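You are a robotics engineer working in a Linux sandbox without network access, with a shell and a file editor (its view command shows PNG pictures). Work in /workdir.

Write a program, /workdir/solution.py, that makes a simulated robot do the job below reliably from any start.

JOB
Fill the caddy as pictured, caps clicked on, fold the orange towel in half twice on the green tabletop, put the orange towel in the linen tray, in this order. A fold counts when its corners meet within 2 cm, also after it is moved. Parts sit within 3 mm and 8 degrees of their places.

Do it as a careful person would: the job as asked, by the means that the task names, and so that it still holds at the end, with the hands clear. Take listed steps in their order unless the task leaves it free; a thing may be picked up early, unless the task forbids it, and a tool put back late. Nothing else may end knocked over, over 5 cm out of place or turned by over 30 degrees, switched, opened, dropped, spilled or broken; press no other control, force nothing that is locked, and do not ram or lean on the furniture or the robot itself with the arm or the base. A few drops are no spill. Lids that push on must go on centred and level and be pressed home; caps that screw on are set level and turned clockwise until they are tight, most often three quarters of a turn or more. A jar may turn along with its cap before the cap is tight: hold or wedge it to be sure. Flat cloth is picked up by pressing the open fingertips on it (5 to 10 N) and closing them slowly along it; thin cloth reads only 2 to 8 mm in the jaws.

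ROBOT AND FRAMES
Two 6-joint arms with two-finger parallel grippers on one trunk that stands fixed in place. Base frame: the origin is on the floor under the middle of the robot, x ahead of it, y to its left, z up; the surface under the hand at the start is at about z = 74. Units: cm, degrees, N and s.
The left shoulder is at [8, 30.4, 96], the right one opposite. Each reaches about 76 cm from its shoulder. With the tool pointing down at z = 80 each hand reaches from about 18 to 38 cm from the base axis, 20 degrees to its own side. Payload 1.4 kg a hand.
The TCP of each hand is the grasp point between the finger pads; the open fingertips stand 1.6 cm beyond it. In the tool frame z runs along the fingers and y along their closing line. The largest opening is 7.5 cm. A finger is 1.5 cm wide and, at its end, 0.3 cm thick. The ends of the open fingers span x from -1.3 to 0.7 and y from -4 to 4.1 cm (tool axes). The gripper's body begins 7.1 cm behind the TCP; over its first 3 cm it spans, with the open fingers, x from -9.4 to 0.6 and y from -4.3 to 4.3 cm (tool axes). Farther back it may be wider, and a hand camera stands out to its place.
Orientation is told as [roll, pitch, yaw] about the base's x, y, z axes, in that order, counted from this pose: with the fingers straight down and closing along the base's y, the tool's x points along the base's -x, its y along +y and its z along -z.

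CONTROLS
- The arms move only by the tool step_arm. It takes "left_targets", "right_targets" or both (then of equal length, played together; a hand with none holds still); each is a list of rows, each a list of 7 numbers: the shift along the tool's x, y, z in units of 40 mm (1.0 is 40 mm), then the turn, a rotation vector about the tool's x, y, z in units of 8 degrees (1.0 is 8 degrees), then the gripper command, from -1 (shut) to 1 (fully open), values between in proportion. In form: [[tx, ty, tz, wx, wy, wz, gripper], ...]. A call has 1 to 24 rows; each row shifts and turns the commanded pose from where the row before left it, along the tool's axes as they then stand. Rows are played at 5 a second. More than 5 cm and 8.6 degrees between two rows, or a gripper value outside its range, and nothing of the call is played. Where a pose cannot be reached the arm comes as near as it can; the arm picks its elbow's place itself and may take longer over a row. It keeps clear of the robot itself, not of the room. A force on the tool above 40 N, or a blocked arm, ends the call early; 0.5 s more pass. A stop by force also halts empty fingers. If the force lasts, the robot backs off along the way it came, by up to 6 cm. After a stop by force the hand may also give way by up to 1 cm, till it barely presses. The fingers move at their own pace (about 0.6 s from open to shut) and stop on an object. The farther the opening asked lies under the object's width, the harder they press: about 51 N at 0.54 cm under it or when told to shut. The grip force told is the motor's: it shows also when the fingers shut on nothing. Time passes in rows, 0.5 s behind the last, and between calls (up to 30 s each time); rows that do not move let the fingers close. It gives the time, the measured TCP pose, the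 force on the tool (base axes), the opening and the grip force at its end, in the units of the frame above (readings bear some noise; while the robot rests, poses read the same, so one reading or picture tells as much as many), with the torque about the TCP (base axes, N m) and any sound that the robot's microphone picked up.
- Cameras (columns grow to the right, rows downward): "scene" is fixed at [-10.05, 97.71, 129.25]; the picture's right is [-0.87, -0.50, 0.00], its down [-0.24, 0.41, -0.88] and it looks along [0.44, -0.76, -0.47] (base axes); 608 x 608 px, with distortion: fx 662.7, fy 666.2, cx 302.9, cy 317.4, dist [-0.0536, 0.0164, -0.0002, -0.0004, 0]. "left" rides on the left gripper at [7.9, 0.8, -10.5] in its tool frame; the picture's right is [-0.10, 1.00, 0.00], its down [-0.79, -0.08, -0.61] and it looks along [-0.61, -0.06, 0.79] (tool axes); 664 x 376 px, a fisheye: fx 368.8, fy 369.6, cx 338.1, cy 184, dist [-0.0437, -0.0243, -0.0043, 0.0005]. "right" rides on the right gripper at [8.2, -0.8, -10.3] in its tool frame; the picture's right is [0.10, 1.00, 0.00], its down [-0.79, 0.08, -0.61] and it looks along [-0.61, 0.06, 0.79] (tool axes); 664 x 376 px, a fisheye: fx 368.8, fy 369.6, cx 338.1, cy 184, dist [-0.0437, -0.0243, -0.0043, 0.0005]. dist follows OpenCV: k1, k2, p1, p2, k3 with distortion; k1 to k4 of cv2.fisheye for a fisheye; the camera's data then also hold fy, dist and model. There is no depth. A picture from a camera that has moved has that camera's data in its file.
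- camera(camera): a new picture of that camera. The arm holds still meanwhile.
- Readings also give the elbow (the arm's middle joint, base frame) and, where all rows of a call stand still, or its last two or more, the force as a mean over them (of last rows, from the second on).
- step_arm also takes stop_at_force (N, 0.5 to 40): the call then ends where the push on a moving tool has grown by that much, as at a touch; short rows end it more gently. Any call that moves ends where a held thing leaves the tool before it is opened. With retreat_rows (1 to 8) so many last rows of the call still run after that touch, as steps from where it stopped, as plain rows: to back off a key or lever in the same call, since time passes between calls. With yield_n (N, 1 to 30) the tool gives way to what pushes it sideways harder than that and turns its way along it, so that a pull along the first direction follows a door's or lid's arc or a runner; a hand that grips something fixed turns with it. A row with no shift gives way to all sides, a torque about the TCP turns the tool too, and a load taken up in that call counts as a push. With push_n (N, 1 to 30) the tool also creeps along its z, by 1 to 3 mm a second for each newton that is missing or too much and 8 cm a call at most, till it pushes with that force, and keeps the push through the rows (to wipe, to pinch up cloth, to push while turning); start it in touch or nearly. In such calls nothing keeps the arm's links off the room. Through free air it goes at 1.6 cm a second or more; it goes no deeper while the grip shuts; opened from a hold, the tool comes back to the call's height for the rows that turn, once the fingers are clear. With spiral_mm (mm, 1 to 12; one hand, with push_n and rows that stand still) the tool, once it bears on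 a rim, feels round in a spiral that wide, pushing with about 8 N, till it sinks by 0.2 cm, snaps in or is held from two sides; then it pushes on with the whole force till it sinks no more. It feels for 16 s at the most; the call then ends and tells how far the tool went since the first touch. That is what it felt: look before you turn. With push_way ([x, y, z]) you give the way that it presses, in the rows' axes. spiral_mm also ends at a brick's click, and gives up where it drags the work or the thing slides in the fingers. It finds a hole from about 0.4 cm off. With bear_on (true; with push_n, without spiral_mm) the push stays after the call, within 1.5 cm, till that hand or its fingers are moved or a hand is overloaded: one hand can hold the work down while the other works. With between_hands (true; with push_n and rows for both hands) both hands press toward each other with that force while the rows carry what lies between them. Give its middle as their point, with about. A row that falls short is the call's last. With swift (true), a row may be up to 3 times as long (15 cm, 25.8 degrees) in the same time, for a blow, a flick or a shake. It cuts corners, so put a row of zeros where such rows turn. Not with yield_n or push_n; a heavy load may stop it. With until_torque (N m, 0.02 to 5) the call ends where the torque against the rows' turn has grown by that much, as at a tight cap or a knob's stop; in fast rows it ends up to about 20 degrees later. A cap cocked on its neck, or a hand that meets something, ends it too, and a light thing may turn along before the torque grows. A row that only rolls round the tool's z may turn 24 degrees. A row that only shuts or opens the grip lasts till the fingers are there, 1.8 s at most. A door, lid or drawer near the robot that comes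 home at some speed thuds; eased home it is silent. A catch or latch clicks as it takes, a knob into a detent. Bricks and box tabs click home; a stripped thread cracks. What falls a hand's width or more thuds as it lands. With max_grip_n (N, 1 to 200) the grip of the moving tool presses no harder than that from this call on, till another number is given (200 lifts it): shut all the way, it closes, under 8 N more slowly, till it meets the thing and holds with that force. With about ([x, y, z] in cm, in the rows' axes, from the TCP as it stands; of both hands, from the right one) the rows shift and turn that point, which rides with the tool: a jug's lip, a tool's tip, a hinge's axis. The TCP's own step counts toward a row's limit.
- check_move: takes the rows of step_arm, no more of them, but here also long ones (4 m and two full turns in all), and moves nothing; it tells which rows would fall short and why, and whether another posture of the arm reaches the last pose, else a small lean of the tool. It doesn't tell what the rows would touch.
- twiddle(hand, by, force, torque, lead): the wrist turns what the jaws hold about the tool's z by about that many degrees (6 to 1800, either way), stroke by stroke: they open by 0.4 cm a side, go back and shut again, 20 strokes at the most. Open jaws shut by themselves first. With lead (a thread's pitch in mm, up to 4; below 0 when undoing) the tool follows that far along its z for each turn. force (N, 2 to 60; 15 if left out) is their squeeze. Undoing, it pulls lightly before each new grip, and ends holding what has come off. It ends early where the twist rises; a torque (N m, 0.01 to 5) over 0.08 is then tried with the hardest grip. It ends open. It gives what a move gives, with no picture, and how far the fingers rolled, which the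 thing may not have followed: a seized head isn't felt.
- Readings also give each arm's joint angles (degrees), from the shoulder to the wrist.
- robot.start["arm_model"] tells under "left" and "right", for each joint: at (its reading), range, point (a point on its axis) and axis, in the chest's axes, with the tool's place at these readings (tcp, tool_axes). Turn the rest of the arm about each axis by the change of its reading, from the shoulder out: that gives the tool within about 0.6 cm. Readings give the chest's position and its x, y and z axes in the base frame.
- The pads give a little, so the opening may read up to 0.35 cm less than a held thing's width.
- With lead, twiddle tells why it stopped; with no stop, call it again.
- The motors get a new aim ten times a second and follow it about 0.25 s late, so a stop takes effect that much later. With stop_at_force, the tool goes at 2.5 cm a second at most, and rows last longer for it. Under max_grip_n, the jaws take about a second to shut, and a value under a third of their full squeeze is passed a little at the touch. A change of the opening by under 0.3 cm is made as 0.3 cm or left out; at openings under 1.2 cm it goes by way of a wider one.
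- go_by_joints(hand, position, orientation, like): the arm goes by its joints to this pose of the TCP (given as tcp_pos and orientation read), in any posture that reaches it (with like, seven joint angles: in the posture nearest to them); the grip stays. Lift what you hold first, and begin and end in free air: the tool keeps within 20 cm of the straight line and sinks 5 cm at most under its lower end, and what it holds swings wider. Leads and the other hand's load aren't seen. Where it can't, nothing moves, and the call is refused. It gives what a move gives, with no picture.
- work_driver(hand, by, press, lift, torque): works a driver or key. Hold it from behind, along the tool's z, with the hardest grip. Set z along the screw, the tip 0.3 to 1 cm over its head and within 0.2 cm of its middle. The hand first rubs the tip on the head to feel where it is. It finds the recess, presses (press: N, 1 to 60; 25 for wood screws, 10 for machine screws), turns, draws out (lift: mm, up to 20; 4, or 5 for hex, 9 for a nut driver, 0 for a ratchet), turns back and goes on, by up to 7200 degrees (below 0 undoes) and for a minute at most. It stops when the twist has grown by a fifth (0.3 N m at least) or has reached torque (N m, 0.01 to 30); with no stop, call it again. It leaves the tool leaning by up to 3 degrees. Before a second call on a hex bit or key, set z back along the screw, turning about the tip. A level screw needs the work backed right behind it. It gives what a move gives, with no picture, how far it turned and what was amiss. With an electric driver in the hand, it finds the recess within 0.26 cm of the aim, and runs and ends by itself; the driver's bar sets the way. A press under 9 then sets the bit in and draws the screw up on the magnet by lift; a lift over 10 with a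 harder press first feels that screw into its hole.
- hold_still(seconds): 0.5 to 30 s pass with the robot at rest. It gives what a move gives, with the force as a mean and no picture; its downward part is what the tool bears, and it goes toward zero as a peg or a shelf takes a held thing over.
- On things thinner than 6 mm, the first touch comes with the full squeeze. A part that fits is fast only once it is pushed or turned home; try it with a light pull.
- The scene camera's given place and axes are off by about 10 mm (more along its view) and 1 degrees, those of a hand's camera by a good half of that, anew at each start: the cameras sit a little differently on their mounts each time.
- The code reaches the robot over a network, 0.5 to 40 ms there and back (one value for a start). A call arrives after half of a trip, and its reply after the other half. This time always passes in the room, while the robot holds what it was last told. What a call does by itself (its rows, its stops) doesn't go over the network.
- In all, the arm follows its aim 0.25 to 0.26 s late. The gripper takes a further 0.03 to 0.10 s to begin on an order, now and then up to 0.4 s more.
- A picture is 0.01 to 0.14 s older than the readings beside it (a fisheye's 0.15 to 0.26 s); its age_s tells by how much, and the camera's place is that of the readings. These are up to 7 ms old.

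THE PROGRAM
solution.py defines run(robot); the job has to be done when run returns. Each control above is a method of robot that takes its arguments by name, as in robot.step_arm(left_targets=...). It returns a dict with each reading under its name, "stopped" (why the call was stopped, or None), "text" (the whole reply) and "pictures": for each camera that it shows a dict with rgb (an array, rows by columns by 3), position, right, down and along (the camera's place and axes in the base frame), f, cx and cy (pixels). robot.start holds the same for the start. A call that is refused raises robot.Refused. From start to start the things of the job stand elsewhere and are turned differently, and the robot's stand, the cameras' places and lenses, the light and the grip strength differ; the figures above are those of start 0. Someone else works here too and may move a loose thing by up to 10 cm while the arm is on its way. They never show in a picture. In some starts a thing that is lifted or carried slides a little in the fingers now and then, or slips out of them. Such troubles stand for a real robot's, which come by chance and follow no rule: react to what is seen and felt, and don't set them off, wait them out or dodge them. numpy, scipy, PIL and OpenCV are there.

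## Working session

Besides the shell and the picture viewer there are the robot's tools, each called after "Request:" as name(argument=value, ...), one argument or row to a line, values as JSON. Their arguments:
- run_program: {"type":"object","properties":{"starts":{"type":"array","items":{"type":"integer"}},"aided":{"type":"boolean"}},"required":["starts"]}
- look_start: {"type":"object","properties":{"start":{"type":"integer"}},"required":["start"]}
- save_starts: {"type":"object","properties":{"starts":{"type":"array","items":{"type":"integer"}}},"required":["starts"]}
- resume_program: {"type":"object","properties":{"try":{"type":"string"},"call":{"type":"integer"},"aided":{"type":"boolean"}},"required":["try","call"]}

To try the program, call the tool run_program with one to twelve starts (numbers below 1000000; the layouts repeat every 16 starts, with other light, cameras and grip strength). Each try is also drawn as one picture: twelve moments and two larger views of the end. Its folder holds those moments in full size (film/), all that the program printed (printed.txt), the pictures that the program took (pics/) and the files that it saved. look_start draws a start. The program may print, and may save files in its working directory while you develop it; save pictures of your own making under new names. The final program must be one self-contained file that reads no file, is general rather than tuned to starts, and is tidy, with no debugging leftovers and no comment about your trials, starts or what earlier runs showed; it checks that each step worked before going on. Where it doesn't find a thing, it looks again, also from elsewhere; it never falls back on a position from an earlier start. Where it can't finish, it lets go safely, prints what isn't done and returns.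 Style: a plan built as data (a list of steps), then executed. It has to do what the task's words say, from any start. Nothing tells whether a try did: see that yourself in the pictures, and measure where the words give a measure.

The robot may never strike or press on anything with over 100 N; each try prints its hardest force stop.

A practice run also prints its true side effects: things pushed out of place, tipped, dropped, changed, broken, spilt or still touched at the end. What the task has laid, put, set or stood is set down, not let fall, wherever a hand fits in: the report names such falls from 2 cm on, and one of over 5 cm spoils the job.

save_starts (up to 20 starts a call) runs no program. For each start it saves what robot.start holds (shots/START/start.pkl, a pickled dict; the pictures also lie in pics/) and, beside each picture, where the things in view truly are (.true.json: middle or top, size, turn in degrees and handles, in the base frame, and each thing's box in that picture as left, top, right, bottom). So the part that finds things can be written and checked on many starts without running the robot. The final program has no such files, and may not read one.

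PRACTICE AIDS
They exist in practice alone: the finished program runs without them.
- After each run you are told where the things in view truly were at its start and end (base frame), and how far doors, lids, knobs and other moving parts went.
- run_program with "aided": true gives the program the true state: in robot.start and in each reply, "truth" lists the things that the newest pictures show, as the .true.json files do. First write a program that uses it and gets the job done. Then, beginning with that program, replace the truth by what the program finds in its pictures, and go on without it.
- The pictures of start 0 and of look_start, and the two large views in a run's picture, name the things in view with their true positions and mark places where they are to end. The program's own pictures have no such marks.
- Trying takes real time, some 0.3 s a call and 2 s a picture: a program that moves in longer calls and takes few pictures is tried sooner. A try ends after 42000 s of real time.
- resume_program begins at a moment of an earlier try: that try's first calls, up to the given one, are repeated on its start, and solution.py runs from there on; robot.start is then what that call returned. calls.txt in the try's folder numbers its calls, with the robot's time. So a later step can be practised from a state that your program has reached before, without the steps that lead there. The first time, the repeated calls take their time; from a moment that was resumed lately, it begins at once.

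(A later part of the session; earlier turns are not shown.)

```bash
cd /workdir && ls && wc -l src/*.py dev/*.py
```

```text
dev
pics
runs
shots
solution.py
src
start0
truth_all.py
v
   134 src/10_geometry.py
   346 src/20_arm.py
   305 src/30_vision.py
   102 src/35_things.py
   251 src/40_scene.py
   155 src/50_reach.py
   300 src/60_parts.py
   110 src/70_cloth.py
   112 src/75_hands.py
    12 dev/a1.py
    14 dev/a10.py
    16 dev/a11.py
    13 dev/a12.py
    19 dev/a13.py
    11 dev/a14.py
    17 dev/a15.py
    19 dev/a16.py
    14 dev/a17.py
    21 dev/a18.py
    24 dev/a19.py
    18 dev/a2.py
     8 dev/a20.py
    21 dev/a21.py
    12 dev/a22.py
    14 dev/a23.py
    14 dev/a24.py
    19 dev/a3.py
    24 dev/a4.py
     8 dev/a5.py
    15 dev/a6.py
    35 dev/a7.py
    10 dev/a8.py
     9 dev/a9.py
    13 dev/b1.py
    18 dev/b2.py
    25 dev/b3.py
    16 dev/b4.py
    71 dev/base0.py
     6 dev/c1.py
     3 dev/c2.py
    16 dev/c3.py
    18 dev/c4.py
    25 dev/c5.py
     5 dev/c6.py
     9 dev/c7.py
     9 dev/callno.py
     9 dev/d1.py
     6 dev/d2.py
     8 dev/d3.py
    40 dev/dbg.py
    24 dev/e1.py
    13 dev/e10.py
    11 dev/e11.py
    18 dev/e12.py
    37 dev/e13.py
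    19 dev/e14.py
    19 dev/e15.py
    25 dev/e16.py
    43 dev/e17.py
    19 dev/e18.py
    53 dev/e19.py
    28 dev/e2.py
    13 dev/e20.py
    35 dev/e3.py
    14 dev/e4.py
    26 dev/e5.py
    36 dev/e6.py
    21 dev/e7.py
    25 dev/e8.py
    23 dev/e9.py
     9 dev/ed.py
     6 dev/f1.py
    18 dev/f2.py
    10 dev/f3.py
    19 dev/f4.py
     8 dev/f5.py
    13 dev/g1.py
    12 dev/g2.py
     6 dev/g3.py
    32 dev/lab2.py
    29 dev/lay.py
    11 dev/mm.py
    16 dev/mont.py
    10 dev/reach.py
    11 dev/res.py
    65 dev/rig0.py
    23 dev/rp.py
    79 dev/sfm.py
    20 dev/sum.py
    40 dev/tdbg.py
   151 dev/tw.py
    44 dev/vt.py
  3633 total
```

```bash
cd /workdir && cat src/10_geometry.py src/20_arm.py
```

```text
import copy
import functools
import itertools
import math
from collections import namedtuple

import cv2
import numpy as np
from scipy import ndimage
from scipy.optimize import lsq_linear
from scipy.spatial import ConvexHull
from scipy.spatial.distance import cdist
from scipy.spatial.transform import Rotation

TABLE_Z = 74.0
UP = np.array([0.0, 0.0, 1.0])
HANDS = ("left", "right")
TOOL_DOWN = np.diag([-1.0, 1.0, -1.0])


class Trouble(Exception):
    """A step did not work out."""


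class Stopped(Trouble):
    """The robot ended a move early."""


# ---------------------------------------------------------------- geometry

def vec(*values):
    return np.array(values, float)


def unit(v):
    return v / np.maximum(np.linalg.norm(v, axis=-1, keepdims=True), 1e-9)


def norm(v):
    return float(np.linalg.norm(v))


def cross(a, b):
    return a[..., [1, 2, 0]] * b[..., [2, 0, 1]] - a[..., [2, 0, 1]] * b[..., [1, 2, 0]]


def squared(R):
    return Rotation.from_matrix(R).as_matrix()


def rot(rotvec):
    return cv2.Rodrigues(np.asarray(rotvec, float))[0]


def rotvec(R):
    return Rotation.from_matrix(R).as_rotvec()


def wrap(angle, period=360.0):
    return (angle + period / 2) % period - period / 2


def bearing(v):
    return math.degrees(math.atan2(v[1], v[0]))


def heading(degrees):
    return vec(math.cos(math.radians(degrees)), math.sin(math.radians(degrees)), 0.0)


def turn_z(degrees):
    return rot(UP * math.radians(degrees))


def tool_axes(roll=0.0, pitch=0.0, yaw=0.0):
    return Rotation.from_euler("xyz", [roll, pitch, yaw], degrees=True).as_matrix() @ TOOL_DOWN


def tool_angles(R):
    return Rotation.from_matrix(R @ TOOL_DOWN.T).as_euler("xyz", degrees=True)


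def pose(position=(0, 0, 0), R=None):
    T = np.eye(4)
    T[:3, 3] = position
    if R is not None:
        T[:3, :3] = R
    return T


def inverse(T):
    return pose(-T[:3, :3].T @ T[:3, 3], T[:3, :3].T)


def apply(T, points):
    return np.asarray(points, float) @ T[:3, :3].T + T[:3, 3]


def shifted(T, shift):
    return pose(T[:3, 3] + shift, T[:3, :3])


def nudged(T, step):
    """T after a shift and a turn about its origin, both in the outer frame."""
    return pose(T[:3, 3] + step[:3], rot(step[3:]) @ T[:3, :3])


def difference(A, B):
    """The step that takes pose B to pose A."""
    return np.r_[A[:3, 3] - B[:3, 3], rotvec(A[:3, :3] @ B[:3, :3].T)]


def blend(A, B, share):
    return nudged(A, share * difference(B, A))


def steps_between(A, B, step):
    gap = difference(B, A)
    return max(1, math.ceil(norm(gap[:3]) / step), math.ceil(math.degrees(norm(gap[3:])) / min(6.5, 3 * step)))


def lattice(x, y, z, spacing=1.2):
    axes = [np.linspace(low, high, 1 + math.ceil((high - low) / spacing)) for low, high in (x, y, z)]
    return np.stack(np.meshgrid(*axes), axis=-1).reshape(-1, 3)


def camera_pose(picture):
    return pose(picture["position"], squared(np.array([picture["right"], picture["down"], picture["along"]]).T))


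def tilt_of(T):
    return math.degrees(math.acos(np.clip(T[2, 2], -1, 1)))



# ---------------------------------------------------------------- arms

WIDEST = 7.5
PAD = vec(-0.12, 0.0, 0.9)
HAND_BODY = np.vstack([lattice((-10, 1), (-4.3, 4.3), (-6.8, -6.8)), lattice((-10, 1), (-4.3, 4.3), (-9, -9), 2.2),
                       lattice((-7, -1), (-2.9, 2.9), (-20, -11), 3), lattice((7.8, 10.6), (-2, 2), (-13, -10.2), 1.5),
                       lattice((0, 8), (-1, 1), (-12.5, -12.5), 2), lattice((-8, 1), (-6.2, 6.2), (-7.1, -7.1), 3.1)])


def from_trunk(points):
    """How far points keep from the platform and the columns that the arms stand on."""
    x, y, z = points[:, 0], np.abs(points[:, 1]), points[:, 2]
    platform = np.linalg.norm(np.maximum([x - 15.5, y - 45, z - 85], 0), axis=0)
    column = np.maximum(np.hypot(x - 7, y - 30.4) - 5.2, z - 104)
    return min(platform.min(), column.min())


class Kinematics:
    """One arm's joints as the robot describes them."""

    JOINTS = [0, 1, 3, 4, 5, 6]
    STRAIGHTEST = 19.0

    def __init__(self, model, chest):
        self.zero = np.array(model["at"])[self.JOINTS]
        self.limits = np.array(model["range"], float)[self.JOINTS]
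        self.limits[2, 0] = self.STRAIGHTEST
        self.points = np.array(model["point"])[self.JOINTS] + chest
        self.axes = unit(np.array(model["axis"])[self.JOINTS])
        self.tool = pose(np.array(model["tcp"]) + chest, squared(np.array(model["tool_axes"]).T))

    def chain(self, q):
        """The tool's pose, and each joint's point and axis."""
        R, t = np.eye(3), np.zeros(3)
        points, axes = np.empty((6, 3)), np.empty((6, 3))
        for i in range(6):
            points[i], axes[i] = R @ self.points[i] + t, R @ self.axes[i]
            R = R @ rot(self.axes[i] * math.radians(q[i] - self.zero[i]))
            t = points[i] - R @ self.points[i]
        return pose(t, R) @ self.tool, points, axes

    def forward(self, q):
        return self.chain(q)[0]

    def levers(self, q, point):
        """How a point riding with the tool moves, in cm for each radian of each joint."""
        T, points, axes = self.chain(q)
        return cross(axes, apply(T, point) - points).T

    def weight_torques(self, q):
        """Roughly what the arm's own weight puts on each joint, in N m."""
        T, points, axes = self.chain(q)
        middles = np.array([points[0], (points[1] + points[2]) / 2, (points[2] + points[3]) / 2,
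                            (points[3] + points[4]) / 2, points[5], apply(T, (-4, 0, -9))])
        weights = np.triu(np.tile(vec(0, 12, 10, 4.5, 4, 7), (6, 1)))
        arms = weights @ middles - weights.sum(axis=1, keepdims=True) * points
        return np.einsum("ij,ij->i", cross(arms, -UP), axes) / 100

    def solve(self, T, near, margin=0.0):
        """Joint angles for a tool pose, or None where it is out of reach."""
        low, high = self.limits[:, 0] + margin, self.limits[:, 1] - margin
        low[2] += 2 * margin
        q = np.clip(np.array(near, float), low, high)
        for _ in range(30):
            now, points, axes = self.chain(q)
            miss = np.r_[T[:3, 3] - now[:3, 3], 20 * cv2.Rodrigues(T[:3, :3] @ now[:3, :3].T)[0].ravel()]
            if norm(miss) < 0.004:
                return q
            J = np.vstack([cross(axes, now[:3, 3] - points).T, 20 * axes.T])
            step = np.degrees(np.linalg.solve(J.T @ J + 0.3 * np.eye(6), J.T @ miss))
            moved = np.clip(q + step * min(1.0, 30 / np.abs(step).max()), low, high)
            if np.abs(moved - q).max() < 1e-3 + 0.05 * min(np.abs(step).max(), 30):
                break
            q = moved
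        return None


class Arm:
    """An arm's readings and commands, and how its true pose differs from them.

    errors holds the camera's slip on its mount (6), the joints' offsets (6), their flex under
    weight (3) and further offsets that hold only near the present posture (6).
    """

    ERRORS = np.r_[np.zeros(12), 0.04, 0.06, 0.45, np.zeros(6)]
    SPREADS = vec(0.6, 0.5, 0.6, 0.6, 0.6, 0.6, 0.7, 1.2, 1.2, 2.2, 2.2, 2.2, 0.06, 0.1, 0.25,
                  0.15, 0.15, 0.2, 0.4, 0.4, 0.4)
    SLACK = vec(0.14, 0.08, 0.05, 0, 0.03, 0)
    STIFFNESS = vec(80, 80, 80, 10.5, 10.5, 10.5)
    WORTH_TURNING = vec(0.5, 1.3, 0.9, 0.5, 0.12, 1.5)

    def __init__(self, name, start):
        self.name, self.side = name, 1 if name == "left" else -1
        self.kin = Kinematics(start["arm_model"][name], vec(*start["chest position"]))
        self.errors = self.ERRORS.copy()
        self.lag = np.outer([-1, 0, 1], [0.2, 0.8, 0.55, 0.45, 0.3, 0.35])
        self.read(start)
        self.mount = inverse(self.kin.forward(self.q)) @ camera_pose(start["pictures"][name])
        self.opening, self.travelled, self.adrift = WIDEST, 0.0, True
        self.restart(self.q)

    def restart(self, aim):
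        self.aim, self.goal = aim.copy(), aim.copy()
        self.way, self.lead, self.push = np.zeros(6, int), np.zeros(6), np.zeros(3)

    def read(self, reply):
        coarse = np.array(reply[f"{self.name}_joint angles"])[Kinematics.JOINTS]
        told = pose(reply[f"{self.name}_tcp_pos"], tool_axes(*reply[f"{self.name}_orientation"]))
        fine = self.kin.solve(told, coarse, -5)
        self.q = coarse if fine is None else fine
        self.width, self.force = reply[f"{self.name}_width"], vec(*reply[f"{self.name}_force"])

    def bend(self, q, errors):
        return errors[6:12] + errors[15:] + np.r_[0, errors[12:15], errors[14], 0] * self.kin.weight_torques(q)

    def pose_at(self, q, errors=None):
        return self.kin.forward(q + self.bend(q, self.errors if errors is None else errors))

    def pose(self, errors=None):
        """Where the tool truly is."""
        return self.pose_at(self.here, errors)

    @property
    def here(self):
        return self.q - self.SLACK * self.way

    def camera(self, errors=None):
        errors = self.errors if errors is None else errors
        return self.pose(errors) @ nudged(np.eye(4), np.r_[errors[:3], np.radians(errors[3:6])]) @ self.mount

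    def joints_for(self, T, near=None, margin=0.0):
        """The readings at which the tool is truly at T, or None."""
        if near is None:
            turn = bearing(T[:3, 3] - self.kin.points[0])
            lean = math.atan2(T[:3, 2] @ heading(turn), -T[2, 2])
            yaw = bearing(-rot(lean * cross(UP, heading(turn))) @ T[:3, 0])
            near = vec(-self.side * turn, 20, 85, 70 - math.degrees(lean), 90, self.side * wrap(yaw - turn))
        true = self.kin.solve(T, near, -5)
        if true is None:
            return None
        q = true - self.bend(true - self.bend(true, self.errors), self.errors)
        inside = (q >= self.kin.limits[:, 0] + margin).all() and (q <= self.kin.limits[:, 1] - margin).all()
        return q if inside and q[2] >= Kinematics.STRAIGHTEST + 4 * margin else None

    def reaches(self, *poses, margin=2.5):
        for T in poses:
            q = self.joints_for(T, margin=margin)
            if q is None or from_trunk(apply(self.kin.forward(q), HAND_BODY)) < 0.5:
                return False
        return True

    def along(self, poses, start=None):
        """Joint angles for a run of poses."""
        path = [self.here if start is None else start]
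        for T in poses:
            path.append(self.joints_for(T, path[-1], -1.0))
            if path[-1] is None:
                raise Trouble(f"the {self.name} hand cannot reach {T[:3, 3].round(1)}")
        return path[1:]

    def line(self, T, step=3.0, start=None):
        """A straight path to T, from here or from the end of another path."""
        first = self.pose() if start is None else self.pose_at(start)
        count = steps_between(first, T, step)
        return self.along([blend(first, T, (i + 1) / count) for i in range(count)], start)

    def swing(self, T, start=None):
        """A path to T on which all joints turn evenly."""
        start = self.here if start is None else start
        end = self.joints_for(T)
        if end is None:
            raise Trouble(f"the {self.name} hand cannot reach {T[:3, 3].round(1)}")
        count = max(steps_between(self.pose_at(start), T, 3.6), math.ceil(np.abs(end - start).max() / 9))
        return [start + (end - start) * (i + 1) / count for i in range(count)]

    def creep(self, T, point, step):
        """A short path that brings a point of the tool to its place at T.

        A joint that turns back jumps, so none does for a small gain: the tool leans a little instead.
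        """
        start, goal = self.here, self.along([T])[0]
        need = goal - start
        held = (need * self.way < 0) & (np.abs(need) < self.WORTH_TURNING)
        low, high = np.where(held & (self.way > 0), -1e-4, -60.0), np.where(held & (self.way < 0), 1e-4, 60.0)
        _, _, axes = self.kin.chain(goal)
        J = np.vstack([self.kin.levers(goal, point) * [[1], [1], [0.6]], 3.0 * axes.T])
        change = lsq_linear(J, J @ need, (low, high)).x
        change[(change * self.way < 0) & (np.abs(change) < 0.12)] = 0
        count = steps_between(self.pose(), T, step)
        return [start + change * (i + 1) / count for i in range(count)]

    def aims(self, path, push):
        """Where to aim the joints along a path: ahead by their friction, and by their spring for a push."""
        aims, before, aim = [], self.here, self.aim
        for q, pushing in zip(path, np.linspace(self.push, push, len(path) + 1)[1:]):
            moving = np.abs(q - before) > 0.025
            way = np.where(moving, np.sign(q - before), self.way).astype(int)
            self.lead = np.where(way == self.way, self.lead, self.lag[way + 1, range(6)])
            spring = np.degrees(pushing @ self.kin.levers(q, PAD) / 100 / self.STIFFNESS)
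            wanted = q + self.SLACK * way + self.lead + spring
            aim = wanted if pushing.any() or self.push.any() else np.where(moving, wanted, aim)
            aims.append(np.clip(aim, self.kin.limits[:, 0] + 0.3, self.kin.limits[:, 1] - 0.3))
            self.way, self.push, self.goal, before = way, pushing, q, np.where(moving, q, before)
        return aims

    def astray(self):
        """Whether the tool stands far from where it was sent."""
        gap = difference(self.kin.forward(self.goal), self.kin.forward(self.q))
        return norm(gap[:3]) > 4.0 or math.degrees(norm(gap[3:])) > 14

    def rows_needed(self, old, new):
        for parts in itertools.count(1):
            poses = [self.kin.forward(q) for q in np.linspace(old, new, parts + 1)]
            gaps = [difference(b, a) for a, b in zip(poses, poses[1:])]
            if all(norm(gap[:3]) < 4.6 and math.degrees(norm(gap[3:])) < 8.0 for gap in gaps):
                return parts

    def row(self, aim, opening):
        step = difference(inverse(self.kin.forward(self.aim)) @ self.kin.forward(aim), np.eye(4))
        self.aim, self.opening = aim, opening
        return np.r_[step[:3] / 4, np.degrees(step[3:]) / 8, np.clip(2 * opening / WIDEST - 1, -1, 1)].tolist()

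    def learn_lag(self, moved):
        """Note how far each joint has stayed behind its aim."""
        seen, usual = self.aim - self.q, self.lag[self.way + 1, range(6)]
        self.lead = np.clip(seen, usual - 0.9, usual + 0.9)
        for joint in np.flatnonzero((np.abs(moved) > 1.5) & (self.way != 0)):
            self.lag[self.way[joint] + 1, joint] += 0.12 * (self.lead[joint] - usual[joint])


class Rig:
    """Moves the robot."""

    def __init__(self, robot):
        self.robot, self.heard = robot, ""
        self.arms = self.left, self.right = [Arm(name, robot.start) for name in HANDS]

    def take(self, reply):
        self.heard += str(reply.get("heard") or "")
        for arm in self.arms:
            before = arm.q
            arm.read(reply)
            arm.travelled += norm(arm.q - before)

    def settle(self, arm):
        """In free air, give an arm whose aim is unknown a known one again, about where it stands."""
        for shift in ((0, 0, 0), (0, 0, 2), (-3, 0, 0), (2, 0, -1)):
            T = shifted(arm.kin.forward(arm.q), shift)
            aim = arm.kin.solve(T, arm.q, 0.3)
            if aim is None or not arm.adrift:
                continue
            try:
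                reply = self.robot.go_by_joints(hand=arm.name, position=T[:3, 3].tolist(),
                                                orientation=tool_angles(T[:3, :3]).tolist(),
                                                like=np.insert(aim, 2, 0.0).tolist())
            except self.robot.Refused as refusal:
                note("refused", refusal)
                continue
            self.take(reply)
            arm.adrift = bool(reply["stopped"])
            arm.restart(arm.q if arm.adrift else aim)

    def send(self, rows, **options):
        """Play each arm's rows. After an early stop the arms are aimed at where they stand."""
        count = len(next(iter(rows.values())))
        for first in range(0, count, 24):
            reply = self.robot.step_arm(**{f"{arm.name}_targets": rows[arm][first:first + 24] for arm in rows}, **options)
            self.take(reply)
            astray = "out of reach" in reply["text"] or (first + 24 >= count and any(arm.astray() for arm in rows))
            if astray:
                note("ASTRAY", [line for line in reply["text"].splitlines() if "reach" in line], [arm.aim - arm.q for arm in rows])
            if reply["stopped"] or astray:
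                for arm in rows:
                    arm.restart(arm.q)
                    arm.adrift = True
                raise Stopped(reply["stopped"] or "the arm did not follow")

    def play(self, paths, opening=None, push=(0, 0, 0), rest=0, **options):
        """Run the arms along their paths, while the jaws go to an opening and the push grows to a force."""
        count = max(len(path) for path in paths.values())
        began = {arm: arm.q for arm in paths}
        plans = {}
        for arm, path in paths.items():
            aims = arm.aims(list(path) + [path[-1]] * (count - len(path)), vec(*push))
            openings = np.linspace(arm.opening, arm.opening if opening is None else opening, count + 1)[1:]
            plans[arm] = list(zip(aims, openings))
        rows = {arm: [] for arm in paths}
        for i in range(count + rest):
            steps = {arm: (arm.aim, *plan[min(i, count - 1)]) for arm, plan in plans.items()}
            parts = max(arm.rows_needed(old, aim) for arm, (old, aim, _) in steps.items())
            for arm, (old, aim, width) in steps.items():
                rows[arm] += [arm.row(old + (aim - old) * (k + 1) / parts, width) for k in range(parts)]
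        self.send(rows, **options)
        for arm in paths:
            if not arm.push.any():
                arm.learn_lag(arm.q - began[arm])

    def move(self, arm, T, step=3.0, **options):
        self.play({arm: arm.line(T, step)}, **options)

    def set_jaws(self, arms, opening, rows=1, rest=1, **options):
        """Open or shut the jaws with the aims left as they are."""
        widths = {arm: [*np.linspace(arm.opening, opening, rows + 1)[1:], *[opening] * rest] for arm in arms}
        self.send({arm: [arm.row(arm.aim, width) for width in widths[arm]] for arm in arms}, **options)

    def creep(self, arm, T, point=PAD, step=0.4, **options):
        self.play({arm: arm.creep(T, point, step)}, **options)

    def trim(self, arm, T, point=PAD, within=0.1, tries=2):
        """Work off what friction has left of the way to T."""
        for _ in range(tries):
            if norm((apply(T, point) - apply(arm.pose(), point)) * (1, 1, 0.4)) > within:
                self.creep(arm, T, point)

    def rise(self, arm, level):
        """Lift the hand to a level, straight up at first."""
        now = arm.pose()
        if now[2, 3] < level - 0.5:
            path = arm.line(self.raised(arm, now, min(level, now[2, 3] + 5)), 2.0)
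            self.play({arm: path + arm.line(self.raised(arm, now, level), 3.0, path[-1])})
        self.settle(arm)

    def travel(self, arm, T, level=90.0, opening=None, rest=2):
        """Go to T with the TCP no lower than the level on the way across."""
        if arm.adrift:
            self.rise(arm, level)
        now, path = arm.pose(), []
        if now[2, 3] < level - 0.5:
            path = arm.line(self.raised(arm, now, level))
        over = self.raised(arm, T, level)
        path += arm.swing(over, path[-1] if path else None)
        if over[2, 3] > T[2, 3]:
            path += arm.line(T, 2.5, path[-1])
        self.play({arm: path}, opening, rest=rest)

    @staticmethod
    def raised(arm, T, level):
        """A pose that the arm reaches straight above T, drawn in and leant if need be."""
        high = shifted(T, max(0.0, level - T[2, 3]) * UP)
        outward = unit((T[:3, 3] - arm.kin.points[0]) * (1, 1, 0))
        for lean in range(0, 40, 4):
            leant = nudged(high, np.r_[0, 0, 0, math.radians(lean) * cross(outward, UP)])
            if arm.reaches(leant, margin=2.0):
                return leant
        return high
```

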